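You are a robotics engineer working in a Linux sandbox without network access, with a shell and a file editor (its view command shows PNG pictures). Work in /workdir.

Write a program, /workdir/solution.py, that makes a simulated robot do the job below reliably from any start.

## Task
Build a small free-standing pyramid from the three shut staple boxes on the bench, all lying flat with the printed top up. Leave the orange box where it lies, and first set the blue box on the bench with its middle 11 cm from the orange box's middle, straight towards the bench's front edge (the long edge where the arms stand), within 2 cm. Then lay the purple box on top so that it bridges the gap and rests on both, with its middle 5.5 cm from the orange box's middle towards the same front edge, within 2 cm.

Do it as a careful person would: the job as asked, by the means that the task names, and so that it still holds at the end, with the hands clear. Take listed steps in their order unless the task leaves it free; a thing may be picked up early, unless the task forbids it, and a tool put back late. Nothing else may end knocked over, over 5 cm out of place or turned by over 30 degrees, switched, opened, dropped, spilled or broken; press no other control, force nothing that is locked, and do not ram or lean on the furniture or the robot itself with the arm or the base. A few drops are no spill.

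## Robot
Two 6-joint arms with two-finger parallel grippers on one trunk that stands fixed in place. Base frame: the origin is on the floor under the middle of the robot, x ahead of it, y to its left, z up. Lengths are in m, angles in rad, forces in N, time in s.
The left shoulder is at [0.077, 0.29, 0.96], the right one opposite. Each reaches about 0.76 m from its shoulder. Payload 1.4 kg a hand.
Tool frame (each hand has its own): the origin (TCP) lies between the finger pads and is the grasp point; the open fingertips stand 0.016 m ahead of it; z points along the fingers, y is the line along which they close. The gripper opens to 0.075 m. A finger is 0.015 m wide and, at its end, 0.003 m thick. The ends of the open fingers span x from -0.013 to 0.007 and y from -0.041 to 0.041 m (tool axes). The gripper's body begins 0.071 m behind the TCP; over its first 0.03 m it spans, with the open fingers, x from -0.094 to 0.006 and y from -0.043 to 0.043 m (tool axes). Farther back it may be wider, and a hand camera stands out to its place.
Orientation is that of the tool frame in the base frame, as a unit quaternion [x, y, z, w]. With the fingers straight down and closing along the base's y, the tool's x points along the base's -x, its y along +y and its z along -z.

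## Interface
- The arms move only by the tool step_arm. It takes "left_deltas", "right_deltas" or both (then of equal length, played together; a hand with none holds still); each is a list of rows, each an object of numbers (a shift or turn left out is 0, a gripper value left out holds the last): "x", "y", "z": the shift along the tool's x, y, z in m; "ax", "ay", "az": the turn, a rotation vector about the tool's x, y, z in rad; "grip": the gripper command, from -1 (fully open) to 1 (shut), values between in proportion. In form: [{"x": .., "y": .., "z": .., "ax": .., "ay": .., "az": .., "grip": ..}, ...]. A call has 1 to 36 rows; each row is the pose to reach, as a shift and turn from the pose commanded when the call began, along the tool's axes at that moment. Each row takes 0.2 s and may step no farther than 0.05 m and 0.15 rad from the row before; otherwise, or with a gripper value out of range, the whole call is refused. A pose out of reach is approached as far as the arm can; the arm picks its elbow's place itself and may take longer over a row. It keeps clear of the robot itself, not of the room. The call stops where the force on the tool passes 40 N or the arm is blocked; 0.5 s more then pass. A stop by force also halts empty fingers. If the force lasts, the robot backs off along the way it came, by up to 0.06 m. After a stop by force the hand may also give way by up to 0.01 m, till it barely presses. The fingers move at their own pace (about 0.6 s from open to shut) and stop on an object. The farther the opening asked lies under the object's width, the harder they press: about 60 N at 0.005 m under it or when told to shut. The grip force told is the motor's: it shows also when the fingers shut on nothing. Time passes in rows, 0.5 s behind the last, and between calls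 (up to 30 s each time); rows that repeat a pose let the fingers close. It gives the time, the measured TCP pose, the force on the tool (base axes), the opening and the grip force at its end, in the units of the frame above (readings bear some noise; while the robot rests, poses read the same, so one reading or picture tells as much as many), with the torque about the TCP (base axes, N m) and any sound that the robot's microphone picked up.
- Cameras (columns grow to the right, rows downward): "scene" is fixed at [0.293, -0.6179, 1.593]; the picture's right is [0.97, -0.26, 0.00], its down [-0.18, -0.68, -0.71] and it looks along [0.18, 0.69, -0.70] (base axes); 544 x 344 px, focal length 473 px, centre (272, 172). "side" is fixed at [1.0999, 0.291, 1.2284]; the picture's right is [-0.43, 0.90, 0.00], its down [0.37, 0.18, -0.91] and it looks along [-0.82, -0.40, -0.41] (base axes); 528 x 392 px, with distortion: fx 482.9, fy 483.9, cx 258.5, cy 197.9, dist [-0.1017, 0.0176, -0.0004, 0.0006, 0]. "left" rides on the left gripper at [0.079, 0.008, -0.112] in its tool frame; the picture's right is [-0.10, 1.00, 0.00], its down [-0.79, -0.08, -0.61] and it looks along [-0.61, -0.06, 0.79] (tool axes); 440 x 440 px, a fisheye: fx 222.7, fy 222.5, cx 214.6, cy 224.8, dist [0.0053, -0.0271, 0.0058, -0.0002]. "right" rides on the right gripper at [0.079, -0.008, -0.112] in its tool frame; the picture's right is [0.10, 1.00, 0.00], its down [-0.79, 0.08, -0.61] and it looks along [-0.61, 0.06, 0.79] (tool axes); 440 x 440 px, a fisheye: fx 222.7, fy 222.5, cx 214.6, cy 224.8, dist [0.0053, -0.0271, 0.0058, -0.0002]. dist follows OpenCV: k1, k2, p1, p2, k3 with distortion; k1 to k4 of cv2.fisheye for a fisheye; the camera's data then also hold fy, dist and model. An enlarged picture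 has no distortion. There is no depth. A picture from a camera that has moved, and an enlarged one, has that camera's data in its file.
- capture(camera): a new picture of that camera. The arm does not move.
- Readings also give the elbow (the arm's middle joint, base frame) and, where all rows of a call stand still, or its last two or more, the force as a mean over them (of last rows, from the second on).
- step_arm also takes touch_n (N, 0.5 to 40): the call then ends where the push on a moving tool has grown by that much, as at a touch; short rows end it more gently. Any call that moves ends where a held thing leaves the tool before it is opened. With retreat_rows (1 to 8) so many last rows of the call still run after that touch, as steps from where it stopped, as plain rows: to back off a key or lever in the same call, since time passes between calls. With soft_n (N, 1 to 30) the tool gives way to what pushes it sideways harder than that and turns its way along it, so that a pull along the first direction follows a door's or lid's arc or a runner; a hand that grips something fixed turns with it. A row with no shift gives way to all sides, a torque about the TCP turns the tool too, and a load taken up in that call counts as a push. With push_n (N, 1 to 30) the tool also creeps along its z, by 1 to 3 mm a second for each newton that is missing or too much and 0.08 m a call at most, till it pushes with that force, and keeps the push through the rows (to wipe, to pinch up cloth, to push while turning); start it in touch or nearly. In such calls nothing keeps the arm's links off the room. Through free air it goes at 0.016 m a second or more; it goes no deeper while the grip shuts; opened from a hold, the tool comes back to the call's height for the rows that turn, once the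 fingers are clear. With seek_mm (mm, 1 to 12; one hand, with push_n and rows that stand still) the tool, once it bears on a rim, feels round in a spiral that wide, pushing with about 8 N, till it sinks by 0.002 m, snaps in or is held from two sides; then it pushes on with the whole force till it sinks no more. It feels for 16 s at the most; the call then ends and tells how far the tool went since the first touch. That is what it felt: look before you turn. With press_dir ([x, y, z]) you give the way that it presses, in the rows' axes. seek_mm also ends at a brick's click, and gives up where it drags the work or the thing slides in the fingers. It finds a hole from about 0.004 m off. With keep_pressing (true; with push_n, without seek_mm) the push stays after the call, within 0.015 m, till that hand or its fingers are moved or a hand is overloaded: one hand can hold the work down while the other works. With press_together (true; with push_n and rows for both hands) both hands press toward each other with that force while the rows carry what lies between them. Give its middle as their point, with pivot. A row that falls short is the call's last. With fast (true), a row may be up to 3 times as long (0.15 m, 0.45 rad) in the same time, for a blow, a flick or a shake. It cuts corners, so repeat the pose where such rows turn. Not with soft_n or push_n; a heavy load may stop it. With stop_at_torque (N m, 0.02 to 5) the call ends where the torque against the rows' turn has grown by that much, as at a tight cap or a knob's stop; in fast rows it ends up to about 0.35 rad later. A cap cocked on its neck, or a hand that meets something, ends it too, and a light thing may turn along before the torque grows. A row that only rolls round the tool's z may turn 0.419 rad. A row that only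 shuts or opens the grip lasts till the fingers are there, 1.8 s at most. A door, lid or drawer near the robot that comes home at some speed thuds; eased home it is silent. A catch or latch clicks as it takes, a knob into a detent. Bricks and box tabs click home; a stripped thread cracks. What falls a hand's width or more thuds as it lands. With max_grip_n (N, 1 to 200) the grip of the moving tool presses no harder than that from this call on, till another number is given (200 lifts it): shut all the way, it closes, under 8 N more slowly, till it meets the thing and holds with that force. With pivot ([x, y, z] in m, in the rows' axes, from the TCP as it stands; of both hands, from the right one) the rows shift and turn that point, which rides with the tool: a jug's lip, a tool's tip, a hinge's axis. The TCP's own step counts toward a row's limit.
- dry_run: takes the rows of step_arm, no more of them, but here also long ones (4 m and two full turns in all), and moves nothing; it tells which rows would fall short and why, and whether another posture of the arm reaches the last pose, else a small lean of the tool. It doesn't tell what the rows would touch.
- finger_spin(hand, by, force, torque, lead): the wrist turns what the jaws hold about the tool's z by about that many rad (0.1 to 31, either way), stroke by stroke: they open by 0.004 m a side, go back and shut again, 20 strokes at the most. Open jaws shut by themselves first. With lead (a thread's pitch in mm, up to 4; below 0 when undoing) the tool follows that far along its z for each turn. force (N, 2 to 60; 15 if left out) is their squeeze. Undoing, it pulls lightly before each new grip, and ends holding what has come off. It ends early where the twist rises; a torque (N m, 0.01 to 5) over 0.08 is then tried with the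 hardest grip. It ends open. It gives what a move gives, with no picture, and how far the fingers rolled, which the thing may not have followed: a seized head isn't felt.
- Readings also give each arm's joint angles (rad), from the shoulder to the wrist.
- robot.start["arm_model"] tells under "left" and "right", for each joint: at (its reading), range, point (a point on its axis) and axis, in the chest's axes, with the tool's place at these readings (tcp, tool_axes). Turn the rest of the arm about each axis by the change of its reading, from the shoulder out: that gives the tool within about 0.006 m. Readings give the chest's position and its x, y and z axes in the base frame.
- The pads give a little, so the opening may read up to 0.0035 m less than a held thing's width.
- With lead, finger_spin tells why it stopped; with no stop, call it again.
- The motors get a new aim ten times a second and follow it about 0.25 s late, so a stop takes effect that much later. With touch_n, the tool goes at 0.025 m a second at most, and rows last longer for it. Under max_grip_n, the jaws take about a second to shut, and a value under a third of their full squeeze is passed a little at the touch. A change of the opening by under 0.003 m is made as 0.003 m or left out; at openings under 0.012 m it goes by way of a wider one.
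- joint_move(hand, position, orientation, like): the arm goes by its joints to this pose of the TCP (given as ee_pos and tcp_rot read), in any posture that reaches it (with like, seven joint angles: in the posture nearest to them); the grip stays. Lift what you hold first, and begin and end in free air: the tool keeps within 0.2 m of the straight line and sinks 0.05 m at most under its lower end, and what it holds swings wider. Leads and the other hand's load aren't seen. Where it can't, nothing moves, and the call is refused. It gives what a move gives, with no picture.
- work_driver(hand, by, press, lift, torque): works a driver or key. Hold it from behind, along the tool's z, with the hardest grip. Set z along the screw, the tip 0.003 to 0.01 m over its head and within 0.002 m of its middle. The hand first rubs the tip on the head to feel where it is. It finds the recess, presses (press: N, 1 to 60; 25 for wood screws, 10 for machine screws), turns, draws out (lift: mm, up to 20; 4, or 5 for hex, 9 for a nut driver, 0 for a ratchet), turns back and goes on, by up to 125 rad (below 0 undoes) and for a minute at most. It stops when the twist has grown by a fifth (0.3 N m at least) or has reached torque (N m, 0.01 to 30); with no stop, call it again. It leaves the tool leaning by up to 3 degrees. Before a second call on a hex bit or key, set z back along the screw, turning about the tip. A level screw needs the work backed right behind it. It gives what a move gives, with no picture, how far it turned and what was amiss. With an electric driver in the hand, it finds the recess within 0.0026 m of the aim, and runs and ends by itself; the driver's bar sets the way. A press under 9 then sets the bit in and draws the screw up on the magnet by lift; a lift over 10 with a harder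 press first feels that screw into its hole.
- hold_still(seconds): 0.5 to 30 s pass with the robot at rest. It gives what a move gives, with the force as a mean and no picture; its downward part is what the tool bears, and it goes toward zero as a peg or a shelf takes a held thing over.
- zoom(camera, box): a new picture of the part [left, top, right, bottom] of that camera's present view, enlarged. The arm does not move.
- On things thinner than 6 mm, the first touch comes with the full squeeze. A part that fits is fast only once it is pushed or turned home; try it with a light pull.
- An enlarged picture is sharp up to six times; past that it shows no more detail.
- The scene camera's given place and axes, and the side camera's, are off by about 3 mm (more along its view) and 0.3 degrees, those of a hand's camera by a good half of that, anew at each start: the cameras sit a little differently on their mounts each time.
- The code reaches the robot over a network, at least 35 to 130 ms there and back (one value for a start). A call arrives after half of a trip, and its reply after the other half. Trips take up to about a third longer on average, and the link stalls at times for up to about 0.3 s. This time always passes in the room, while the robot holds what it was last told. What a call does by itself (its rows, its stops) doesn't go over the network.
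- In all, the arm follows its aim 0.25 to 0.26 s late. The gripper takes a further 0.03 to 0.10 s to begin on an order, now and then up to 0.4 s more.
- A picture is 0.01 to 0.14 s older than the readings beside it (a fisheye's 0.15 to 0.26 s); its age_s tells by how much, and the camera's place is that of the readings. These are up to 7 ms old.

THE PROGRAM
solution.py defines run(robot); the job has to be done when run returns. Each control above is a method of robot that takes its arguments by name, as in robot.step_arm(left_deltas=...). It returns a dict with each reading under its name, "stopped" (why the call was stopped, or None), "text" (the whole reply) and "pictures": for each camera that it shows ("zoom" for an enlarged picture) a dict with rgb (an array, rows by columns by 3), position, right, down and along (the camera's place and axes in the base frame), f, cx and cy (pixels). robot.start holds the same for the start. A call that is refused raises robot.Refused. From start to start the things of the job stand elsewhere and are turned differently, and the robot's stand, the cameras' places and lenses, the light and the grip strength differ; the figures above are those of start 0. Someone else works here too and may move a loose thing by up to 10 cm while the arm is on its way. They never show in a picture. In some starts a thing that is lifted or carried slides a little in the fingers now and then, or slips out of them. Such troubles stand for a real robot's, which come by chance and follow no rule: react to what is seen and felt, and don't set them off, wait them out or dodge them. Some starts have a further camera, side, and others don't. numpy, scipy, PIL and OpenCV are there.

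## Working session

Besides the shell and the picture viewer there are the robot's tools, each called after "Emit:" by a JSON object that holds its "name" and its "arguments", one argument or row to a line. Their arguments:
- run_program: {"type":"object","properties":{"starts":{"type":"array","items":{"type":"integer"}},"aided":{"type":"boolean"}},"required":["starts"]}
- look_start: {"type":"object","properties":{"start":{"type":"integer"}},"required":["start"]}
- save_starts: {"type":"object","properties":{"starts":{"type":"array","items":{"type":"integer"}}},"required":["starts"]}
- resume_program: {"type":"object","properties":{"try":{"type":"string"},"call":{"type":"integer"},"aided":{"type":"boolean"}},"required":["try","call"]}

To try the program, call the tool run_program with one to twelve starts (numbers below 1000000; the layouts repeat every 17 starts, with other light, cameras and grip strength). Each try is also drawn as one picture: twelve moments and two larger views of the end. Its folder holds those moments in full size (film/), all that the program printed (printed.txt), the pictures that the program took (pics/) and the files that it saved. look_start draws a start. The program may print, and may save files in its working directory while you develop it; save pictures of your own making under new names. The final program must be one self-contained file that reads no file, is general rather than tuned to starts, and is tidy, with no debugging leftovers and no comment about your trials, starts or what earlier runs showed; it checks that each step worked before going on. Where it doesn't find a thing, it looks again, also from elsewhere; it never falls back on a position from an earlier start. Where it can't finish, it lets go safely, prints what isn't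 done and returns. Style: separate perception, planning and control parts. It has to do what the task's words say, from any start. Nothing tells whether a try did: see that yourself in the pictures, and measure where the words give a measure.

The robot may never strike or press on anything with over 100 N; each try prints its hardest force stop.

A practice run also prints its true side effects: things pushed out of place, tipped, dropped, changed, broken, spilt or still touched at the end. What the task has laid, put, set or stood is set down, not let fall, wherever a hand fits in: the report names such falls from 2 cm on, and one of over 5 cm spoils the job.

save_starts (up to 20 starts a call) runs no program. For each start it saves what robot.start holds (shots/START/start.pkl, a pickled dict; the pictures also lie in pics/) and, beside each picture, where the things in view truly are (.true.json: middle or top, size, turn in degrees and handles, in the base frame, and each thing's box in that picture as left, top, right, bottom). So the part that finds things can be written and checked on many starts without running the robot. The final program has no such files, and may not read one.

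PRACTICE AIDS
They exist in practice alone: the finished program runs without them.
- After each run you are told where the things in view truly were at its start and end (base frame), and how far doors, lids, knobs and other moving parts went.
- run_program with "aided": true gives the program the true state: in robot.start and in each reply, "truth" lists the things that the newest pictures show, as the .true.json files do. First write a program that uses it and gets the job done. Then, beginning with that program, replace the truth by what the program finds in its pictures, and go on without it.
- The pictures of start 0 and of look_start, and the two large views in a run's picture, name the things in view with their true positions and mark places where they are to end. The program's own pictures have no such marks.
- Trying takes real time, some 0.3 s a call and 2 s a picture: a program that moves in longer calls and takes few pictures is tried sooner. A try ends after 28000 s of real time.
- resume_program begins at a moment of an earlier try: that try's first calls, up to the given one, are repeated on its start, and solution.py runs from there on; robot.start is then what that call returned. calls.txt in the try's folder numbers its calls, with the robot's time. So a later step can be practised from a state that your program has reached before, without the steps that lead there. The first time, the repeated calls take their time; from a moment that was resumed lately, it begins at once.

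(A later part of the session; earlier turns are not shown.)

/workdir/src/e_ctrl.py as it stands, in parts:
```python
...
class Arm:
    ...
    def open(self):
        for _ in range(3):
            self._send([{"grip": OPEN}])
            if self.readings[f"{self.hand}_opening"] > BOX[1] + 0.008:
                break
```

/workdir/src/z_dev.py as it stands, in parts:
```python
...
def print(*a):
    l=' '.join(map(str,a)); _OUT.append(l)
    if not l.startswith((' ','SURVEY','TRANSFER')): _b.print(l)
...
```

Emit:
{"name": "run_program", "arguments": {
  "starts": [34,36,21,22,23,24,25,26,27,28,29,30]
}}

```text
start 34: the program ran to its end; ended at 118 s after 120 calls; force stops 0; side effects: none; picture: runs/010_start34/film.png
truly, at the start (base frame, m): stock staple box middle [0.56, -0.164, 0.795], turned -90.0 degrees; main bench top [0.81, -0.46, 0.78], turned -90.0 degrees; stock staple box middle [0.539, 0.165, 0.795], turned -90.0 degrees; stock staple box flap middle [0.491, 0.165, 0.798], turned to -0.0 degrees (shut 0.0, open 90.0); seat wadding middle [0.329, -0.779, 0.841], its own corners [[0.405, -0.63, 0.852], [0.231, -0.9, 0.854], [0.231, -0.957, 0.829], [0.442, -0.611, 0.829]], 86% lying open; stock staple box flap middle [0.634, 0.049, 0.798], turned to -0.0 degrees (shut 0.0, open 90.0); stock staple box flap middle [0.512, -0.164, 0.798], turned to -0.0 degrees (shut 0.0, open 90.0); staple strip middle [0.679, -0.452, 0.783], turned 172.0 degrees; staple strip middle [0.685, -0.464, 0.788], turned -155.0 degrees
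truly, at the end (base frame, m): stock staple box middle [0.573, 0.047, 0.795], turned -89.0 degrees; main bench top [0.81, -0.46, 0.78], turned -90.0 degrees; stock staple box middle [0.629, 0.048, 0.825], turned -90.0 degrees; stock staple box flap middle [0.581, 0.048, 0.828], turned to -0.0 degrees (shut 0.0, open 90.0); stock staple box flap middle [0.525, 0.046, 0.798], turned to -0.0 degrees (shut 0.0, open 90.0); stock staple box middle [0.682, 0.049, 0.795], turned -90.0 degrees; staple strip middle [0.713, -0.405, 0.783], turned 143.0 degrees; staple strip middle [0.679, -0.452, 0.783], turned 172.0 degrees
truly, parts that move: stock staple box flap turns from 0 (shut) to 90 (open) degrees: -0 at the start, -0 to -0 on the way, -0 at the end; stock staple box flap turns from 0 (shut) to 90 (open) degrees: -0 at the start, -0 to -0 on the way, -0 at the end; stock staple box flap turns from 0 (shut) to 90 (open) degrees: -0 at the start, -0 to -0 on the way, -0 at the end; magazine cover slides from 0 (shut) to 95 (open) mm: 0 at the start, 0 to 0 on the way, 0 at the end; stapler trigger turns from 0 (shut) to 17 (open) degrees: -0 at the start, -0 to -0 on the way, -0 at the end; stock staple box flap turns from 0 (shut) to 90 (open) degrees: -0 at the start, -0 to -0 on the way, -0 at the end; stock staple box flap turns from 0 (shut) to 90 (open) degrees: -0 at the start, -0 to -0 on the way, -0 at the end; stock staple box flap turns from 0 (shut) to 90 (open) degrees: -0 at the start, -0 to -0 on the way, -0 at the end
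done

start 36: the program ran to its end; ended at 121 s after 121 calls; force stops 0; side effects: none; picture: runs/010_start36/film.png
truly, at the start (base frame, m): stock staple box middle [0.583, -0.371, 0.795], turned -90.0 degrees; main bench top [0.76, -0.51, 0.78], turned -90.0 degrees; stock staple box middle [0.566, 0.11, 0.795], turned -90.0 degrees; stock staple box flap middle [0.518, 0.11, 0.798], turned to -0.0 degrees (shut 0.0, open 90.0); stock staple box flap middle [0.535, -0.371, 0.798], turned to -0.0 degrees (shut 0.0, open 90.0); seat wadding middle [0.279, -0.829, 0.841], its own corners [[0.355, -0.68, 0.852], [0.181, -0.95, 0.854], [0.181, -1.007, 0.829], [0.392, -0.661, 0.829]], 86% lying open; staple strip middle [0.629, -0.502, 0.783], turned 172.0 degrees; staple strip middle [0.635, -0.514, 0.788], turned -155.0 degrees; stock staple box flap middle [0.636, 0.011, 0.798], turned to -0.0 degrees (shut 0.0, open 90.0); staple strip middle [0.646, -0.525, 0.789], turned -153.0 degrees; staple strip middle [0.646, -0.559, 0.783], turned -174.0 degrees
truly, at the end (base frame, m): stock staple box middle [0.574, 0.01, 0.795], turned -89.0 degrees; main bench top [0.76, -0.51, 0.78], turned -90.0 degrees; stock staple box middle [0.63, 0.012, 0.825], turned -89.0 degrees; stock staple box flap middle [0.582, 0.011, 0.828], turned to -0.0 degrees (shut 0.0, open 90.0); stock staple box flap middle [0.526, 0.009, 0.798], turned to -0.0 degrees (shut 0.0, open 90.0); stock staple box flap middle [0.636, 0.011, 0.798], turned to -0.0 degrees (shut 0.0, open 90.0); stock staple box middle [0.684, 0.011, 0.795], turned -90.0 degrees; staple strip middle [0.663, -0.455, 0.783], turned 143.0 degrees; staple strip middle [0.629, -0.502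, 0.783], turned 172.0 degrees; staple strip middle [0.635, -0.514, 0.788], turned -155.0 degrees; staple strip middle [0.646, -0.525, 0.789], turned -153.0 degrees; staple strip middle [0.673, -0.513, 0.783], turned 172.0 degrees
truly, parts that move: stock staple box flap turns from 0 (shut) to 90 (open) degrees: -0 at the start, -0 to -0 on the way, -0 at the end; stock staple box flap turns from 0 (shut) to 90 (open) degrees: -0 at the start, -0 to -0 on the way, -0 at the end; stock staple box flap turns from 0 (shut) to 90 (open) degrees: -0 at the start, -0 to -0 on the way, -0 at the end; magazine cover slides from 0 (shut) to 95 (open) mm: 0 at the start, 0 to 0 on the way, 0 at the end; stapler trigger turns from 0 (shut) to 17 (open) degrees: -0 at the start, -0 to -0 on the way, -0 at the end; orange stapler catch slides from 0 (shut) to 10 (open) mm: -0 at the start, -0 to -0 on the way, -0 at the end; stock staple box flap turns from 0 (shut) to 90 (open) degrees: -0 at the start, -0 to -0 on the way, -0 at the end; stock staple box flap turns from 0 (shut) to 90 (open) degrees: -0 at the start, -0 to -0 on the way, -0 at the end
done

start 21: the program ran to its end; ended at 105 s after 106 calls; force stops 0; side effects: none; picture: runs/010_start21/film.png
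truly, at the start (base frame, m): stock staple box middle [0.367, -0.278, 0.795], turned -90.0 degrees; main bench top [0.81, -0.51, 0.78], turned -90.0 degrees; stock staple box middle [0.408, 0.036, 0.795], turned -90.0 degrees; stock staple box flap middle [0.36, 0.036, 0.798], turned to -0.0 degrees (shut 0.0, open 90.0); stock staple box flap middle [0.319, -0.278, 0.798], turned to -0.0 degrees (shut 0.0, open 90.0); stock staple box flap middle [0.514, -0.143, 0.798], turned to -0.0 degrees (shut 0.0, open 90.0); stock staple box middle [0.562, -0.143, 0.795], turned -90.0 degrees
truly, at the end (base frame, m): stock staple box middle [0.452, -0.142, 0.795], turned -89.0 degrees; main bench top [0.81, -0.51, 0.78], turned -90.0 degrees; stock staple box middle [0.508, -0.143, 0.825], turned -90.0 degrees; stock staple box flap middle [0.46, -0.143, 0.828], turned to -0.0 degrees (shut 0.0, open 90.0); stock staple box flap middle [0.514, -0.143, 0.798], turned to -0.0 degrees (shut 0.0, open 90.0); stock staple box middle [0.562, -0.143, 0.795], turned -90.0 degrees; stock staple box flap middle [0.404, -0.143, 0.798], turned to -0.0 degrees (shut 0.0, open 90.0); staple strip middle [0.713, -0.455, 0.783], turned 143.0 degrees; staple strip middle [0.679, -0.502, 0.783], turned 172.0 degrees
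truly, parts that move: stock staple box flap turns from 0 (shut) to 90 (open) degrees: -0 at the start, -0 to -0 on the way, -0 at the end; stock staple box flap turns from 0 (shut) to 90 (open) degrees: -0 at the start, -0 to -0 on the way, -0 at the end; stock staple box flap turns from 0 (shut) to 90 (open) degrees: -0 at the start, -0 to -0 on the way, -0 at the end; stock staple box flap turns from 0 (shut) to 90 (open) degrees: -0 at the start, -0 to -0 on the way, -0 at the end; stock staple box flap turns from 0 (shut) to 90 (open) degrees: -0 at the start, -0 to -0 on the way, -0 at the end; stock staple box flap turns from 0 (shut) to 90 (open) degrees: -0 at the start, -0 to -0 on the way, -0 at the end; stock staple box flap turns from 0 (shut) to 90 (open) degrees: -0 at the start, -0 to -0 on the way, -0 at the end; stock staple box flap turns from 0 (shut) to 90 (open) degrees: -0 at the start, -0 to -0 on the way, -0 at the end
done

start 22: the program ran to its end; ended at 103 s after 100 calls; force stops 0; side effects: none; picture: runs/010_start22/film.png
truly, at the start (base frame, m): stock staple box middle [0.323, -0.328, 0.795], turned -90.0 degrees; main bench top [0.71, -0.46, 0.78], turned -90.0 degrees; stock staple box middle [0.302, 0.198, 0.795], turned -90.0 degrees; stock staple box flap middle [0.254, 0.198, 0.798], turned to -0.0 degrees (shut 0.0, open 90.0); stock staple box flap middle [0.41, 0.034, 0.798], turned to -0.0 degrees (shut 0.0, open 90.0); stock staple box middle [0.458, 0.034, 0.795], turned -90.0 degrees; stock staple box flap middle [0.275, -0.328, 0.798], turned to -0.0 degrees (shut 0.0, open 90.0); staple strip middle [0.613, -0.405, 0.783], turned 143.0 degrees
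truly, at the end (base frame, m): stock staple box middle [0.349, 0.032, 0.795], turned -90.0 degrees; main bench top [0.71, -0.46, 0.78], turned -90.0 degrees; stock staple box middle [0.406, 0.033, 0.825], turned -90.0 degrees; stock staple box flap middle [0.357, 0.033, 0.828], turned to -0.0 degrees (shut 0.0, open 90.0); stock staple box flap middle [0.41, 0.034, 0.798], turned to -0.0 degrees (shut 0.0, open 90.0); stock staple box middle [0.458, 0.034, 0.795], turned -90.0 degrees; stock staple box flap middle [0.3, 0.032, 0.798], turned to -0.0 degrees (shut 0.0, open 90.0); staple strip middle [0.613, -0.405, 0.783], turned 143.0 degrees; staple strip middle [0.579, -0.452, 0.783], turned 172.0 degrees; staple strip middle [0.585, -0.464, 0.788], turned -155.0 degrees; staple strip middle [0.596, -0.475, 0.789], turned -153.0 degrees; staple strip middle [0.623, -0.463, 0.783], turned 172.0 degrees; staple strip middle [0.61, -0.485, 0.783], turned 177.0 degrees; staple strip middle [0.596, -0.509, 0.783], turned -174.0 degrees; staple strip middle [0.608, -0.523, 0.787], turned -135.0 degrees
truly, parts that move: stock staple box flap turns from 0 (shut) to 90 (open) degrees: -0 at the start, -0 to -0 on the way, -0 at the end; stock staple box flap turns from 0 (shut) to 90 (open) degrees: -0 at the start, -0 to -0 on the way, -0 at the end; stock staple box flap turns from 0 (shut) to 90 (open) degrees: -0 at the start, -0 to -0 on the way, -0 at the end; magazine cover slides from 0 (shut) to 95 (open) mm: 0 at the start, 0 to 0 on the way, 0 at the end; stapler trigger turns from 0 (shut) to 17 (open) degrees: -0 at the start, -0 to -0 on the way, -0 at the end; orange stapler catch slides from 0 (shut) to 10 (open) mm: -0 at the start, -0 to -0 on the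 way, -0 at the end; stock staple box flap turns from 0 (shut) to 90 (open) degrees: -0 at the start, -0 to -0 on the way, -0 at the end; stock staple box flap turns from 0 (shut) to 90 (open) degrees: -0 at the start, -0 to -0 on the way, -0 at the end
done

start 23: the program ran to its end; ended at 91 s after 94 calls; force stops 0; side effects: none; picture: runs/010_start23/film.png
truly, at the start (base frame, m): stock staple box middle [0.299, -0.348, 0.795], turned -90.0 degrees; main bench top [0.71, -0.46, 0.78], turned -90.0 degrees; stock staple box middle [0.302, 0.068, 0.795], turned -90.0 degrees; stock staple box flap middle [0.254, 0.068, 0.798], turned to -0.0 degrees (shut 0.0, open 90.0); stock staple box flap middle [0.251, -0.348, 0.798], turned to -0.0 degrees (shut 0.0, open 90.0); stock staple box flap middle [0.458, -0.148, 0.798], turned to -0.0 degrees (shut 0.0, open 90.0); staple strip middle [0.579, -0.452, 0.783], turned 172.0 degrees; staple strip middle [0.585, -0.464, 0.788], turned -155.0 degrees; staple strip middle [0.596, -0.475, 0.789], turned -153.0 degrees; staple strip middle [0.613, -0.405, 0.783], turned 143.0 degrees; stock staple box middle [0.506, -0.148, 0.795], turned -90.0 degrees; staple strip middle [0.596, -0.509, 0.783], turned -174.0 degrees; staple strip middle [0.61, -0.485, 0.783], turned 177.0 degrees; staple strip middle [0.608, -0.523, 0.787], turned -135.0 degrees; seat wadding middle [0.229, -0.779, 0.841], its own corners [[0.305, -0.63, 0.852], [0.131, -0.9, 0.854], [0.131, -0.957, 0.829], [0.342, -0.611, 0.829]], 86% lying open
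truly, at the end (base frame, m): stock staple box middle [0.393, -0.149, 0.795], turned -90.0 degrees; main bench top [0.71, -0.46, 0.78], turned -90.0 degrees; stock staple box middle [0.454, -0.147, 0.825], turned -90.0 degrees; stock staple box flap middle [0.405, -0.147, 0.828], turned to -0.0 degrees (shut 0.0, open 90.0); stock staple box flap middle [0.458, -0.148, 0.798], turned to -0.0 degrees (shut 0.0, open 90.0); stock staple box middle [0.506, -0.148, 0.795], turned -90.0 degrees; stock staple box flap middle [0.345, -0.149, 0.798], turned to -0.0 degrees (shut 0.0, open 90.0); staple strip middle [0.613, -0.405, 0.783], turned 143.0 degrees; magazine cover middle [0.595, 0.507, 0.813], slid to 0.0 (shut 0.0, open 0.095); staple strip middle [0.579, -0.452, 0.783], turned 172.0 degrees; stapler trigger middle [0.629, 0.466, 0.803], turned to -0.0 degrees (shut 0.0, open 17.0); staple strip middle [0.585, -0.464, 0.788], turned -155.0 degrees; air stapler middle [0.646, 0.515, 0.803], turned 88.0 degrees; staple strip middle [0.596, -0.475, 0.789], turned -153.0 degrees; staple strip middle [0.623, -0.463, 0.783], turned 172.0 degrees; staple strip middle [0.61, -0.485, 0.783], turned 177.0 degrees
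truly, parts that move: stock staple box flap turns from 0 (shut) to 90 (open) degrees: -0 at the start, -0 to -0 on the way, -0 at the end; stock staple box flap turns from 0 (shut) to 90 (open) degrees: -0 at the start, -0 to -0 on the way, -0 at the end; stock staple box flap turns from 0 (shut) to 90 (open) degrees: -0 at the start, -0 to -0 on the way, -0 at the end; stock staple box flap turns from 0 (shut) to 90 (open) degrees: -0 at the start, -0 to -0 on the way, -0 at the end; stock staple box flap turns from 0 (shut) to 90 (open) degrees: -0 at the start, -0 to -0 on the way, -0 at the end; stock staple box flap turns from 0 (shut) to 90 (open) degrees: -0 at the start, -0 to -0 on the way, -0 at the end; stock staple box flap turns from 0 (shut) to 90 (open) degrees: -0 at the start, -0 to -0 on the way, -0 at the end; stock staple box flap turns from 0 (shut) to 90 (open) degrees: -0 at the start, -0 to -0 on the way, -0 at the end
done

start 24: the program ran to its end; ended at 113 s after 125 calls; force stops 0; side effects: none; picture: runs/010_start24/film.png
truly, at the start (base frame, m): stock staple box middle [0.398, -0.318, 0.795], turned -90.0 degrees; main bench top [0.76, -0.46, 0.78], turned -90.0 degrees; stock staple box middle [0.356, 0.161, 0.795], turned -90.0 degrees; stock staple box flap middle [0.35, -0.318, 0.798], turned to -0.0 degrees (shut 0.0, open 90.0); stock staple box flap middle [0.308, 0.161, 0.798], turned to -0.0 degrees (shut 0.0, open 90.0); stock staple box flap middle [0.488, -0.074, 0.798], turned to -0.0 degrees (shut 0.0, open 90.0); stock staple box middle [0.536, -0.074, 0.795], turned -90.0 degrees; staple strip middle [0.629, -0.452, 0.783], turned 172.0 degrees; staple strip middle [0.663, -0.405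, 0.783], turned 143.0 degrees; staple strip middle [0.635, -0.464, 0.788], turned -155.0 degrees; staple strip middle [0.646, -0.475, 0.789], turned -153.0 degrees
truly, at the end (base frame, m): stock staple box middle [0.425, -0.071, 0.795], turned -90.0 degrees; main bench top [0.76, -0.46, 0.78], turned -90.0 degrees; stock staple box middle [0.481, -0.073, 0.825], turned -90.0 degrees; stock staple box flap middle [0.433, -0.073, 0.828], turned to -0.0 degrees (shut 0.0, open 90.0); stock staple box flap middle [0.377, -0.07, 0.798], turned to -0.0 degrees (shut 0.0, open 90.0); stock staple box middle [0.536, -0.074, 0.795], turned -90.0 degrees; staple strip middle [0.629, -0.452, 0.783], turned 172.0 degrees; staple strip middle [0.635, -0.464, 0.788], turned -155.0 degrees; staple strip middle [0.663, -0.405, 0.783], turned 143.0 degrees; staple strip middle [0.646, -0.475, 0.789], turned -153.0 degrees; staple strip middle [0.673, -0.463, 0.783], turned 172.0 degrees; staple strip middle [0.66, -0.485, 0.783], turned 177.0 degrees; staple strip middle [0.646, -0.509, 0.783], turned -174.0 degrees; staple strip middle [0.658, -0.523, 0.787], turned -135.0 degrees
truly, parts that move: stock staple box flap turns from 0 (shut) to 90 (open) degrees: -0 at the start, -0 to -0 on the way, -0 at the end; stock staple box flap turns from 0 (shut) to 90 (open) degrees: -0 at the start, -0 to -0 on the way, -0 at the end; stock staple box flap turns from 0 (shut) to 90 (open) degrees: -0 at the start, -0 to -0 on the way, -0 at the end; stock staple box flap turns from 0 (shut) to 90 (open) degrees: -0 at the start, -0 to -0 on the way, -0 at the end; stock staple box flap turns from 0 (shut) to 90 (open) degrees: -0 at the start, -0 to -0 on the way, -0 at the end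; stock staple box flap turns from 0 (shut) to 90 (open) degrees: -0 at the start, -0 to -0 on the way, -0 at the end; stock staple box flap turns from 0 (shut) to 90 (open) degrees: 0 at the start, 0 to 0 on the way, 0 at the end; stock staple box flap turns from 0 (shut) to 90 (open) degrees: 0 at the start, 0 to 0 on the way, -0 at the end
done

start 25: the program ran to its end; ended at 99 s after 103 calls; force stops 0; side effects: none; picture: runs/010_start25/film.png
truly, at the start (base frame, m): stock staple box middle [0.414, 0.052, 0.795], turned -90.0 degrees; main bench top [0.76, -0.41, 0.78], turned -90.0 degrees; stock staple box middle [0.404, 0.512, 0.795], turned -90.0 degrees; stock staple box flap middle [0.356, 0.512, 0.798], turned to -0.0 degrees (shut 0.0, open 90.0); stock staple box flap middle [0.474, 0.32, 0.798], turned to -0.0 degrees (shut 0.0, open 90.0); stock staple box middle [0.522, 0.32, 0.795], turned -90.0 degrees; staple strip middle [0.629, -0.402, 0.783], turned 172.0 degrees; staple strip middle [0.635, -0.414, 0.788], turned -155.0 degrees; staple strip middle [0.646, -0.425, 0.789], turned -153.0 degrees; staple strip middle [0.663, -0.355, 0.783], turned 143.0 degrees; staple strip middle [0.646, -0.459, 0.783], turned -174.0 degrees; staple strip middle [0.66, -0.435, 0.783], turned 177.0 degrees; staple strip middle [0.658, -0.473, 0.787], turned -135.0 degrees; staple strip middle [0.673, -0.413, 0.783], turned 172.0 degrees; seat wadding middle [0.279, -0.729, 0.841], its own corners [[0.355, -0.58, 0.852], [0.181, -0.85, 0.854], [0.181, -0.907, 0.829], [0.392, -0.561, 0.829]], 86% lying open; magazine cover middle [0.645, 0.557, 0.813], slid to 0.0 (shut 0.0, open 0.095)
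truly, at the end (base frame, m): stock staple box middle [0.414, 0.321, 0.795], turned -91.0 degrees; main bench top [0.76, -0.41, 0.78], turned -90.0 degrees; stock staple box middle [0.471, 0.321, 0.825], turned -91.0 degrees; stock staple box flap middle [0.423, 0.321, 0.828], turned to -0.0 degrees (shut 0.0, open 90.0); stock staple box middle [0.522, 0.32, 0.795], turned -90.0 degrees; stock staple box flap middle [0.366, 0.321, 0.798], turned to -0.0 degrees (shut 0.0, open 90.0); stapler trigger middle [0.679, 0.516, 0.803], turned to -0.0 degrees (shut 0.0, open 17.0); magazine cover middle [0.645, 0.557, 0.813], slid to 0.0 (shut 0.0, open 0.095); air stapler middle [0.696, 0.565, 0.803], turned 88.0 degrees; orange stapler catch middle [0.671, 0.633, 0.816], slid to -0.0 (shut 0.0, open 0.01)
truly, parts that move: stock staple box flap turns from 0 (shut) to 90 (open) degrees: -0 at the start, -0 to -0 on the way, -0 at the end; stock staple box flap turns from 0 (shut) to 90 (open) degrees: -0 at the start, -0 to -0 on the way, -0 at the end; magazine cover slides from 0 (shut) to 95 (open) mm: 0 at the start, 0 to 0 on the way, 0 at the end; stock staple box flap turns from 0 (shut) to 90 (open) degrees: -0 at the start, -0 to -0 on the way, -0 at the end; stapler trigger turns from 0 (shut) to 17 (open) degrees: -0 at the start, -0 to -0 on the way, -0 at the end; stock staple box flap turns from 0 (shut) to 90 (open) degrees: -0 at the start, -0 to -0 on the way, -0 at the end; stock staple box flap turns from 0 (shut) to 90 (open) degrees: -0 at the start, -0 to -0 on the way, -0 at the end; stock staple box flap turns from 0 (shut) to 90 (open) degrees: -0 at the start, -0 to -0 on the way, -0 at the end
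done

start 26: the program ran to its end; ended at 101 s after 99 calls; force stops 0; side effects: none; picture: runs/010_start26/film.png
truly, at the start (base frame, m): stock staple box middle [0.37, -0.212, 0.795], turned -90.0 degrees; main bench top [0.76, -0.46, 0.78], turned -90.0 degrees; stock staple box middle [0.332, 0.292, 0.795], turned -90.0 degrees; stock staple box flap middle [0.284, 0.292, 0.798], turned to -0.0 degrees (shut 0.0, open 90.0); stock staple box flap middle [0.496, 0.11, 0.798], turned to -0.0 degrees (shut 0.0, open 90.0); stock staple box flap middle [0.322, -0.212, 0.798], turned to -0.0 degrees (shut 0.0, open 90.0); stock staple box middle [0.544, 0.11, 0.795], turned -90.0 degrees
truly, at the end (base frame, m): stock staple box middle [0.432, 0.1, 0.795], turned -87.0 degrees; main bench top [0.76, -0.46, 0.78], turned -90.0 degrees; stock staple box middle [0.489, 0.108, 0.825], turned -90.0 degrees; stock staple box flap middle [0.441, 0.108, 0.828], turned to -0.0 degrees (shut 0.0, open 90.0); stock staple box flap middle [0.496, 0.11, 0.798], turned to -0.0 degrees (shut 0.0, open 90.0); stock staple box middle [0.544, 0.11, 0.795], turned -90.0 degrees; stock staple box flap middle [0.384, 0.098, 0.798], turned to -0.0 degrees (shut 0.0, open 90.0); stapler trigger middle [0.679, 0.466, 0.803], turned to -0.0 degrees (shut 0.0, open 17.0)
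truly, parts that move: stock staple box flap turns from 0 (shut) to 90 (open) degrees: -0 at the start, -0 to -0 on the way, -0 at the end; stock staple box flap turns from 0 (shut) to 90 (open) degrees: -0 at the start, -0 to -0 on the way, -0 at the end; stock staple box flap turns from 0 (shut) to 90 (open) degrees: -0 at the start, -0 to -0 on the way, -0 at the end; magazine cover slides from 0 (shut) to 95 (open) mm: 0 at the start, 0 to 0 on the way, 0 at the end; stapler trigger turns from 0 (shut) to 17 (open) degrees: -0 at the start, -0 to -0 on the way, -0 at the end; orange stapler catch slides from 0 (shut) to 10 (open) mm: -0 at the start, -0 to -0 on the way, -0 at the end; stock staple box flap turns from 0 (shut) to 90 (open) degrees: -0 at the start, -0 to -0 on the way, -0 at the end; stock staple box flap turns from 0 (shut) to 90 (open) degrees: -0 at the start, -0 to -0 on the way, -0 at the end
done

start 27: the program ran to its end; ended at 112 s after 109 calls; force stops 0; side effects: none; picture: runs/010_start27/film.png
truly, at the start (base frame, m): stock staple box middle [0.441, -0.21, 0.795], turned -90.0 degrees; main bench top [0.76, -0.46, 0.78], turned -90.0 degrees; stock staple box middle [0.416, 0.261, 0.795], turned -90.0 degrees; stock staple box flap middle [0.368, 0.261, 0.798], turned to -0.0 degrees (shut 0.0, open 90.0); stock staple box flap middle [0.393, -0.21, 0.798], turned to -0.0 degrees (shut 0.0, open 90.0); seat wadding middle [0.279, -0.779, 0.841], its own corners [[0.355, -0.63, 0.852], [0.181, -0.9, 0.854], [0.181, -0.957, 0.829], [0.392, -0.611, 0.829]], 86% lying open; stock staple box flap middle [0.572, 0.074, 0.798], turned to -0.0 degrees (shut 0.0, open 90.0); staple strip middle [0.629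, -0.452, 0.783], turned 172.0 degrees; staple strip middle [0.635, -0.464, 0.788], turned -155.0 degrees; staple strip middle [0.646, -0.475, 0.789], turned -153.0 degrees; stock staple box middle [0.62, 0.074, 0.795], turned -90.0 degrees; staple strip middle [0.646, -0.509, 0.783], turned -174.0 degrees; staple strip middle [0.658, -0.523, 0.787], turned -135.0 degrees; staple strip middle [0.663, -0.405, 0.783], turned 143.0 degrees
truly, at the end (base frame, m): stock staple box middle [0.512, 0.074, 0.795], turned -89.0 degrees; main bench top [0.76, -0.46, 0.78], turned -90.0 degrees; stock staple box middle [0.565, 0.073, 0.825], turned -90.0 degrees; stock staple box flap middle [0.517, 0.073, 0.828], turned to -0.0 degrees (shut 0.0, open 90.0); stock staple box flap middle [0.463, 0.073, 0.798], turned to -0.0 degrees (shut 0.0, open 90.0); stock staple box middle [0.62, 0.074, 0.795], turned -90.0 degrees; stapler trigger middle [0.679, 0.466, 0.803], turned to -0.0 degrees (shut 0.0, open 17.0)
truly, parts that move: stock staple box flap turns from 0 (shut) to 90 (open) degrees: -0 at the start, -0 to -0 on the way, -0 at the end; stock staple box flap turns from 0 (shut) to 90 (open) degrees: -0 at the start, -0 to -0 on the way, -0 at the end; stock staple box flap turns from 0 (shut) to 90 (open) degrees: -0 at the start, -0 to -0 on the way, -0 at the end; magazine cover slides from 0 (shut) to 95 (open) mm: 0 at the start, 0 to 0 on the way, 0 at the end; stapler trigger turns from 0 (shut) to 17 (open) degrees: -0 at the start, -0 to -0 on the way, -0 at the end; stock staple box flap turns from 0 (shut) to 90 (open) degrees: -0 at the start, -0 to -0 on the way, -0 at the end; stock staple box flap turns from 0 (shut) to 90 (open) degrees: -0 at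 the start, -0 to -0 on the way, -0 at the end; stock staple box flap turns from 0 (shut) to 90 (open) degrees: -0 at the start, -0 to -0 on the way, -0 at the end
done

start 28: the program ran to its end; ended at 105 s after 108 calls; force stops 0; side effects: none; picture: runs/010_start28/film.png
truly, at the start (base frame, m): stock staple box middle [0.424, -0.297, 0.795], turned -90.0 degrees; main bench top [0.81, -0.41, 0.78], turned -90.0 degrees; stock staple box middle [0.451, 0.149, 0.795], turned -90.0 degrees; stock staple box flap middle [0.403, 0.149, 0.798], turned to -0.0 degrees (shut 0.0, open 90.0); stock staple box flap middle [0.376, -0.297, 0.798], turned to -0.0 degrees (shut 0.0, open 90.0); seat wadding middle [0.329, -0.729, 0.841], its own corners [[0.405, -0.58, 0.852], [0.231, -0.85, 0.854], [0.231, -0.907, 0.829], [0.442, -0.561, 0.829]], 86% lying open; stock staple box flap middle [0.58, 0.007, 0.798], turned to -0.0 degrees (shut 0.0, open 90.0); stock staple box middle [0.628, 0.007, 0.795], turned -90.0 degrees
truly, at the end (base frame, m): stock staple box middle [0.517, 0.005, 0.795], turned -91.0 degrees; main bench top [0.81, -0.41, 0.78], turned -90.0 degrees; stock staple box middle [0.573, 0.003, 0.825], turned -91.0 degrees; stock staple box flap middle [0.525, 0.004, 0.828], turned to -0.0 degrees (shut 0.0, open 90.0); stock staple box flap middle [0.468, 0.006, 0.798], turned to -0.0 degrees (shut 0.0, open 90.0); stock staple box middle [0.628, 0.007, 0.795], turned -90.0 degrees; staple strip middle [0.713, -0.355, 0.783], turned 143.0 degrees; staple strip middle [0.679, -0.402, 0.783], turned 172.0 degrees
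truly, parts that move: stock staple box flap turns from 0 (shut) to 90 (open) degrees: -0 at the start, -0 to -0 on the way, -0 at the end; stock staple box flap turns from 0 (shut) to 90 (open) degrees: -0 at the start, -0 to -0 on the way, -0 at the end; stock staple box flap turns from 0 (shut) to 90 (open) degrees: -0 at the start, -0 to 0.2 on the way, 0.2 at the end; stock staple box flap turns from 0 (shut) to 90 (open) degrees: -0 at the start, -0 to -0 on the way, -0 at the end; stock staple box flap turns from 0 (shut) to 90 (open) degrees: -0 at the start, -0 to -0 on the way, -0 at the end; stock staple box flap turns from 0 (shut) to 90 (open) degrees: -0 at the start, -0 to -0 on the way, -0 at the end; stock staple box flap turns from 0 (shut) to 90 (open) degrees: -0 at the start, -0 to -0 on the way, -0 at the end; stock staple box flap turns from 0 (shut) to 90 (open) degrees: -0 at the start, -0 to -0 on the way, -0 at the end
done

start 29: the program ran to its end; ended at 103 s after 99 calls; force stops 0; side effects: none; picture: runs/010_start29/film.png
truly, at the start (base frame, m): stock staple box middle [0.358, -0.188, 0.795], turned -90.0 degrees; main bench top [0.76, -0.46, 0.78], turned -90.0 degrees; stock staple box middle [0.32, 0.08, 0.795], turned -90.0 degrees; stock staple box flap middle [0.31, -0.188, 0.798], turned to -0.0 degrees (shut 0.0, open 90.0); stock staple box flap middle [0.272, 0.08, 0.798], turned to -0.0 degrees (shut 0.0, open 90.0); stock staple box flap middle [0.546, 0.006, 0.798], turned to -0.0 degrees (shut 0.0, open 90.0); stock staple box middle [0.594, 0.006, 0.795], turned -90.0 degrees; staple strip middle [0.663, -0.405, 0.783], turned 143.0 degrees; staple strip middle [0.629, -0.452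, 0.783], turned 172.0 degrees; staple strip middle [0.635, -0.464, 0.788], turned -155.0 degrees
truly, at the end (base frame, m): stock staple box middle [0.487, 0.002, 0.795], turned -88.0 degrees; main bench top [0.76, -0.46, 0.78], turned -90.0 degrees; stock staple box middle [0.541, 0.004, 0.825], turned -90.0 degrees; stock staple box flap middle [0.493, 0.004, 0.828], turned to -0.0 degrees (shut 0.0, open 90.0); stock staple box flap middle [0.546, 0.006, 0.798], turned to -0.0 degrees (shut 0.0, open 90.0); stock staple box flap middle [0.439, 0.001, 0.798], turned to -0.0 degrees (shut 0.0, open 90.0); stock staple box middle [0.594, 0.006, 0.795], turned -90.0 degrees; staple strip middle [0.629, -0.452, 0.783], turned 172.0 degrees; staple strip middle [0.663, -0.405, 0.783], turned 143.0 degrees; staple strip middle [0.635, -0.464, 0.788], turned -155.0 degrees; staple strip middle [0.646, -0.475, 0.789], turned -153.0 degrees; staple strip middle [0.673, -0.463, 0.783], turned 172.0 degrees; staple strip middle [0.66, -0.485, 0.783], turned 177.0 degrees; staple strip middle [0.646, -0.509, 0.783], turned -174.0 degrees; staple strip middle [0.658, -0.523, 0.787], turned -135.0 degrees
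truly, parts that move: stock staple box flap turns from 0 (shut) to 90 (open) degrees: -0 at the start, -0 to -0 on the way, -0 at the end; stock staple box flap turns from 0 (shut) to 90 (open) degrees: -0 at the start, -0 to -0 on the way, -0 at the end; stock staple box flap turns from 0 (shut) to 90 (open) degrees: -0 at the start, -0 to -0 on the way, -0 at the end; magazine cover slides from 0 (shut) to 95 (open) mm: 0 at the start, 0 to 0 on the way, 0 at the end; stapler trigger turns from 0 (shut) to 17 (open) degrees: -0 at the start, -0 to -0 on the way, -0 at the end; orange stapler catch slides from 0 (shut) to 10 (open) mm: -0 at the start, -0 to -0 on the way, -0 at the end; stock staple box flap turns from 0 (shut) to 90 (open) degrees: -0 at the start, -0 to -0 on the way, -0 at the end; stock staple box flap turns from 0 (shut) to 90 (open) degrees: -0 at the start, -0 to -0 on the way, -0 at the end
done

start 30: the program ran to its end; ended at 108 s after 102 calls; force stops 0; side effects: none; picture: runs/010_start30/film.png
truly, at the start (base frame, m): stock staple box middle [0.373, -0.189, 0.795], turned -90.0 degrees; main bench top [0.71, -0.46, 0.78], turned -90.0 degrees; stock staple box middle [0.348, 0.341, 0.795], turned -90.0 degrees; stock staple box flap middle [0.3, 0.341, 0.798], turned to -0.0 degrees (shut 0.0, open 90.0); stock staple box flap middle [0.325, -0.189, 0.798], turned to -0.0 degrees (shut 0.0, open 90.0); stock staple box flap middle [0.518, 0.118, 0.798], turned to -0.0 degrees (shut 0.0, open 90.0); stock staple box middle [0.566, 0.118, 0.795], turned -90.0 degrees; magazine cover middle [0.595, 0.507, 0.813], slid to 0.0 (shut 0.0, open 0.095); stapler trigger middle [0.629, 0.466, 0.803],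 turned to -0.0 degrees (shut 0.0, open 17.0)
truly, at the end (base frame, m): stock staple box middle [0.457, 0.115, 0.795], turned -89.0 degrees; main bench top [0.71, -0.46, 0.78], turned -90.0 degrees; stock staple box middle [0.512, 0.116, 0.825], turned -90.0 degrees; stock staple box flap middle [0.464, 0.116, 0.828], turned to -0.0 degrees (shut 0.0, open 90.0); stock staple box flap middle [0.518, 0.118, 0.798], turned to -0.0 degrees (shut 0.0, open 90.0); stock staple box flap middle [0.409, 0.114, 0.798], turned to -0.0 degrees (shut 0.0, open 90.0); stock staple box middle [0.566, 0.118, 0.795], turned -90.0 degrees; stapler trigger middle [0.629, 0.466, 0.803], turned to -0.0 degrees (shut 0.0, open 17.0); air stapler middle [0.646, 0.515, 0.803], turned 88.0 degrees; magazine cover middle [0.595, 0.507, 0.813], slid to 0.0 (shut 0.0, open 0.095)
truly, parts that move: stock staple box flap turns from 0 (shut) to 90 (open) degrees: -0 at the start, -0 to -0 on the way, -0 at the end; stock staple box flap turns from 0 (shut) to 90 (open) degrees: -0 at the start, -0 to -0 on the way, -0 at the end; stock staple box flap turns from 0 (shut) to 90 (open) degrees: -0 at the start, -0 to -0 on the way, -0 at the end; magazine cover slides from 0 (shut) to 95 (open) mm: 0 at the start, 0 to 0 on the way, 0 at the end; stapler trigger turns from 0 (shut) to 17 (open) degrees: -0 at the start, -0 to -0 on the way, -0 at the end; orange stapler catch slides from 0 (shut) to 10 (open) mm: -0 at the start, -0 to -0 on the way, -0 at the end; stock staple box flap turns from 0 (shut) to 90 (open) degrees: -0 at the start, -0 to -0 on the way, -0 at the end; stock staple box flap turns from 0 (shut) to 90 (open) degrees: -0 at the start, -0 to -0 on the way, -0 at the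 end
done
```

```bash
cd /workdir; sed -n 1,75p runs/010_start26/log.txt | cut -c1-170 | grep -v "  E "; cat > slides.py <<'E'
import sys,re,glob
for d in sorted(sum((glob.glob(f'runs/{a}*') for a in sys.argv[1:]),[])):
    L=open(d+'/log.txt').read().split('\n'); held=False; out=[]; seq=[]
    for l in L:
        if l.startswith('TRANSFER'): out.append(re.sub(r"[',()]|np.False_|False",'',l[9:]))
        if l.startswith('  shut'): held=True; seq=[]; out.append('gf'+l.split()[2])
        m=re.search(r'in . tool \[(.*?)\] lean (\S+)',l)
        if m and held and 'lv None' in l: seq.append('('+' '.join(str(round(float(v))) for v in m[1].split())+' '+str(round(float(m[2])))+')')
        if l.startswith('  open') and held: held=False; out.append(seq[0]+seq[-1] if seq else '')
        if 'NOTE' in l or not l.startswith((' ','SURVEY','TRANSFER','done')) and l: out.append('<'+l.strip()[:70]+'>')
    els=[float(x) for x in re.findall(r' el (\S+)',' '.join(L))]
    print(d[5:],'minel',min(els),' '.join(out))
E
python slides.py 010
```

```text
  LOOK sc:o(0.97,0.89,0.4) sc:b(0.96,0.88,1.0) sc:p(0.94,0.86,0.9) ri:b(0.93,0.86,0.9) ri:p(0.95,0.90,0.9) le:p(0.95,0.86,1.0) le:o(0.90,0.73,0.7) le:b(0.96,0.89,0.7) si:
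      blue [374.3 -205.5 799.7][-0.1 0.1 0.0] lv 0
      orange [545.4 112.2 799.6][-0.1 0.1 -0.0] lv 0
      purple [336.1 292.1 799.5][0.2 0.0 -0.0] lv 0
SURVEY missing set() z 0.7846 front [-1000.0 -4.8 0.0] t 0.0 cpu 7
TRANSFER ('blue', 'right', 'lean 40', '[0.0 0.0 7.0]', np.False_, False)
  t11.2 l move->[416 367 1063] err [-12.1 4.1 -2.6][2.2 -2.0 1.4] F[-2.4, -2.4, -2.7] el 1.45 op 0.0749 gf 0.0  
  t13.8 r move->[310 -205 883] err [-0.2 6.4 0.7][0.6 0.4 -1.5] F[1.4, 2.8, 0.0] el 2.63 op 0.0749 gf 0.0  
  LOOK ri:b(0.94,0.84,1.0) ri:o(0.97,0.78,1.0) le:o(0.96,0.74,0.9) le:b(0.97,0.77,0.8) sc:o(0.97,0.89,0.4) sc:b(0.95,0.89,1.0) sc:p(0.93,0.85,1.0) si:o(0.98,0.91,0.9) si:
      blue [372.3 -207.0 799.5][-0.2 0.1 -0.0] lv 0
      orange [544.5 112.3 799.5][-0.0 0.1 -0.0] lv 0
      purple [335.1 292.5 799.6][0.1 0.0 0.1] lv 0
  t17.4 r move->[372 -207 845] err [-1.9 -0.7 -0.3][-0.2 0.1 -0.2] F[-3.5, -0.8, -0.3] el 2.58 op 0.0749 gf 0.1  
  LOOK ri:b(0.91,0.84,1.0)
      blue [365.2 -210.9 799.6][0.0 -0.0 0.2] lv 0 in r tool [-2.8 1.0 44.2][ lean 39.8
  t18.8 r move->[365 -211 833] err [3.0 1.4 3.0][0.1 -0.1 -0.1] F[-1.7, 0.8, 1.0] el 2.58 op 0.0749 gf 0.1 touch 
  t20.1 r move->[365 -211 825] err [2.8 1.0 1.8][0.2 -0.5 -0.1] F[-1.0, 0.6, 1.3] el 2.61 op 0.0749 gf 0.0 touch 
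  t21.3 r move->[365 -211 816] err [-0.1 -0.3 -1.2][-0.1 -0.2 0.1] F[-1.1, 0.8, 0.4] el 2.63 op 0.0749 gf 0.0 touch 
  t22.5 r move->[365 -211 806] err [0.6 0.3 0.4][-0.2 -0.1 0.2] F[-0.5, 0.6, 2.1] el 2.64 op 0.0749 gf 0.0 touch 
  LOOK ri:b(0.92,0.55,1.0)
      blue [366.7 -210.7 799.6][0.0 -0.0 0.2] lv 0 in r tool [-0.9 0.2 7.4][- lean 40.1
  shut 0.0626 10.6 [0.0, 0.5, 2.2]
  t26.4 r move->[366 -211 825] err [-5.2 -2.3 -6.4][-0.3 1.0 -0.1] F[-0.2, 0.2, -2.3] el 2.63 op 0.0626 gf 10.8  
  t27.6 r move->[366 -211 825] err [-1.3 -0.2 -1.1][0.1 0.3 0.0] F[0.6, 0.6, -0.9] el 2.62 op 0.0626 gf 10.3  
  t32.6 r move->[418 112 825] err [4.8 -0.1 20.4][0.9 -0.6 0.4] F[-3.0, -6.7, -1.1] el 1.24 op 0.0626 gf 11.3  
  t33.8 r move->[418 112 825] err [0.9 1.8 2.3][0.1 -0.3 -0.2] F[-0.4, -1.2, 0.8] el 1.24 op 0.0626 gf 10.3  
  LOOK ri:b(0.84,0.55,1.0) le:b(0.91,0.84,0.4) le:o(0.97,0.90,0.8) sc:b(0.87,0.89,0.9) sc:o(0.97,0.89,0.4) si:b(0.90,0.88,0.6) si:o(0.97,0.92,0.9)
      blue [427.6 108.7 818.5][-1.1 -4.5 -0.2] lv None in r tool [-0.8 0.6 11.4][- lean 39.8
      orange [542.7 112.1 799.5][-0.0 0.3 0.0] lv 0
  t36.2 r move->[432 112 819] err [-2.7 0.8 -1.2][-0.2 -0.6 0.1] F[-4.0, -6.0, 0.4] el 1.17 op 0.0626 gf 10.7  
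  LOOK ri:b(0.87,0.55,1.0) le:b(0.92,0.83,0.4) le:o(0.96,0.85,0.9) sc:o(0.97,0.88,0.4) sc:b(0.86,0.89,0.9) si:o(0.97,0.92,0.9) si:b(0.88,0.88,0.6)
      blue [428.9 114.8 807.1][-0.2 -0.4 0.4] lv None in r tool [-0.8 0.6 11.5][- lean 39.7
      orange [543.6 112.8 799.5][-0.0 0.4 -0.2] lv 0
  t38.7 r move->[433 113 819] err [0.3 -0.3 -1.7][-0.3 0.3 -0.1] F[-3.6, -5.7, 0.1] el 1.15 op 0.0626 gf 10.4  
  LOOK ri:b(0.87,0.55,1.0) le:b(0.90,0.81,0.4) le:o(0.96,0.88,0.8) sc:o(0.97,0.89,0.4) sc:b(0.86,0.88,0.8) si:o(0.97,0.92,0.9) si:b(0.89,0.88,0.6)
      blue [434.6 112.6 805.7][-0.4 -0.0 0.1] lv None in r tool [-0.9 0.4 11.4][- lean 39.5
      orange [544.2 113.0 799.5][0.0 0.3 -0.1] lv 0
  t41.5 r move->[433 113 808] err [1.1 2.3 5.3][0.2 -0.1 -0.1] F[-1.2, -1.4, 1.5] el 1.15 op 0.0626 gf 10.4 touch 
  t42.5 r move->[433 113 808] err [1.9 2.3 3.4][0.4 -0.5 -0.1] F[1.9, 3.6, 3.7] el 1.17 op 0.0626 gf 10.7 touch 
  t43.5 r move->[433 113 808] err [2.0 2.1 3.2][0.7 -0.8 -0.1] F[2.6, 5.0, 3.9] el 1.18 op 0.0626 gf 10.8 touch 
  t44.5 r move->[433 113 808] err [1.8 2.2 3.1][0.6 -0.9 0.1] F[1.3, 5.5, 3.3] el 1.19 op 0.0626 gf 10.6 touch 
  t45.5 r move->[433 113 808] err [1.6 1.7 2.7][0.5 -0.6 0.0] F[-1.2, -0.8, 2.9] el 1.18 op 0.0626 gf 10.4 touch 
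  LOOK ri:b(0.87,0.55,1.0) ri:o(0.98,0.75,0.3) le:b(0.93,0.84,0.4) le:o(0.96,0.85,0.8) sc:o(0.97,0.89,0.4) sc:b(0.87,0.88,0.8) si:o(0.97,0.92,0.9) si:b(0.91,0.88,0.5)
      blue [435.2 113.8 799.4][0.1 1.2 0.3] lv None in r tool [0.1 0.3 8.4][ lean 38.5
      orange [543.8 113.4 799.5][0.0 0.3 -0.1] lv 0
  open 0.0745 [-2.1, -4.1, 1.7]
  t50.3 r move->[431 110 841] err [-6.8 -10.1 -26.0][-2.6 2.3 -0.1] F[-0.1, -0.6, -3.1] el 1.13 op 0.0745 gf 0.1  
  t52.1 r move->[431 110 841] err [-0.7 -1.2 1.1][0.4 0.5 0.0] F[-0.4, 1.3, -2.1] el 1.12 op 0.0745 gf 0.0  
  t53.6 r move->[391 110 925] err [1.1 -5.0 -0.6][0.4 0.4 0.4] F[0.7, 0.8, -1.3] el 1.07 op 0.0745 gf 0.0  
  LOOK sc:o(0.97,0.89,0.4) sc:b(0.97,0.90,0.9) sc:p(0.94,0.85,0.9) ri:b(0.94,0.87,1.0) ri:p(0.93,0.87,0.4) ri:o(0.97,0.80,0.7) le:p(0.96,0.87,0.9) le:b(0.96,0.90,0.8) le:
      blue [434.9 102.8 799.5][-0.0 -0.0 3.0] lv 0
      orange [544.9 112.6 799.6][-0.1 0.2 -0.1] lv 0
      purple [335.7 292.7 799.6][0.2 0.1 0.1] lv 0
SURVEY missing set() z 0.7846 front [-1000.0 -4.8 0.0] t 53.6 cpu 17
TRANSFER ('purple', 'left', 'lean 15', '[0.0 0.0 7.0]', np.False_, False)
  t59.1 r move->[416 -143 1063] err [-2.2 2.0 -8.3][0.9 -2.4 -0.1] F[-0.4, 0.6, -3.2] el 1.46 op 0.0745 gf 0.0  
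  t61.9 l move->[310 292 903] err [14.0 -5.5 -1.3][-3.0 -0.8 0.1] F[-2.8, 0.9, 0.5] el 2.24 op 0.0749 gf 0.0  
  LOOK le:p(0.91,0.84,1.0) le:b(0.95,0.88,0.8) ri:b(0.92,0.93,1.0) ri:o(0.95,0.92,0.9) ri:p(0.93,0.89,0.9) sc:o(0.97,0.89,0.4) sc:b(0.96,0.90,0.9) sc:p(0.90,0.86,0.9) si:
      blue [435.4 101.5 799.6][-0.0 0.0 3.2] lv 0
      orange [545.5 111.3 799.5][0.1 0.3 -0.1] lv 0
      purple [337.0 290.9 799.6][0.2 -0.1 0.1] lv 0
  t65.7 l move->[337 291 845] err [4.6 -0.3 2.2][0.2 -0.1 -0.1] F[-0.6, 0.9, 1.6] el 2.34 op 0.0749 gf 0.1  
  LOOK le:p(0.91,0.82,1.0)
      purple [331.3 293.1 799.5][-0.0 -0.1 1.4] lv 0 in l tool [3.8 0.1 48.5] lean 15.1
010_start21 minel 0.99 blue right lean 0 [0.0 0.0 7.0]   gf9.9  purple right lean 15 [0.0 0.0 7.0]   gf7.0 
010_start22 minel 0.87 blue right lean 5 [0.0 0.0 7.0]   gf10.2  purple left lean 10 [0.0 0.0 7.0]   gf10.3 
010_start23 minel 0.81 blue right lean 0 [0.0 0.0 7.0]   gf10.7  purple right lean 0 [0.0 0.0 7.0]   gf9.9 
010_start24 minel 0.82 blue right lean 5 [0.0 0.0 7.0]   gf10.5  purple left lean 40 [0.0 0.0 7.0]   gf10.5 
010_start25 minel 1.0 blue left lean 5 [0.0 0.0 7.0]   gf10.8  purple left lean 5 [0.0 0.0 7.0]   gf7.3 
010_start26 minel 1.07 blue right lean 40 [0.0 0.0 7.0]   gf10.6  purple left lean 15 [0.0 0.0 7.0]   gf10.4 
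010_start27 minel 1.12 blue right lean 45 [0.0 0.0 7.0]   gf10.6  purple left lean 40 [0.0 0.0 7.0]   gf11.1 
010_start28 minel 1.14 blue right lean 35 [0.0 0.0 7.0]   gf6.0  purple left lean 45 [-10.0 0.0 7.0]   gf11.6 
010_start29 minel 1.16 blue right lean 30 [0.0 0.0 7.0]   gf5.6  purple left lean 40 [0.0 0.0 7.0]   gf10.3 
010_start30 minel 0.97 blue right lean 50 [0.0 0.0 7.0]   gf9.8 (-3 -1 5 50)(-3 -1 5 50) purple left lean 20 [0.0 0.0 7.0]   gf9.6 
010_start34 minel 1.08 blue right lean 50 [0.0 0.0 7.0]   gf6.6 (-1 -1 5 50)(-1 -1 5 50) purple left lean 50 [-10.0 0.0 7.0]   gf10.9 
010_start36 minel 0.83 blue right lean 45 [0.0 0.0 7.0]   gf10.9  purple left lean 50 [-20.0 0.0 7.0]   gf10.9 
```

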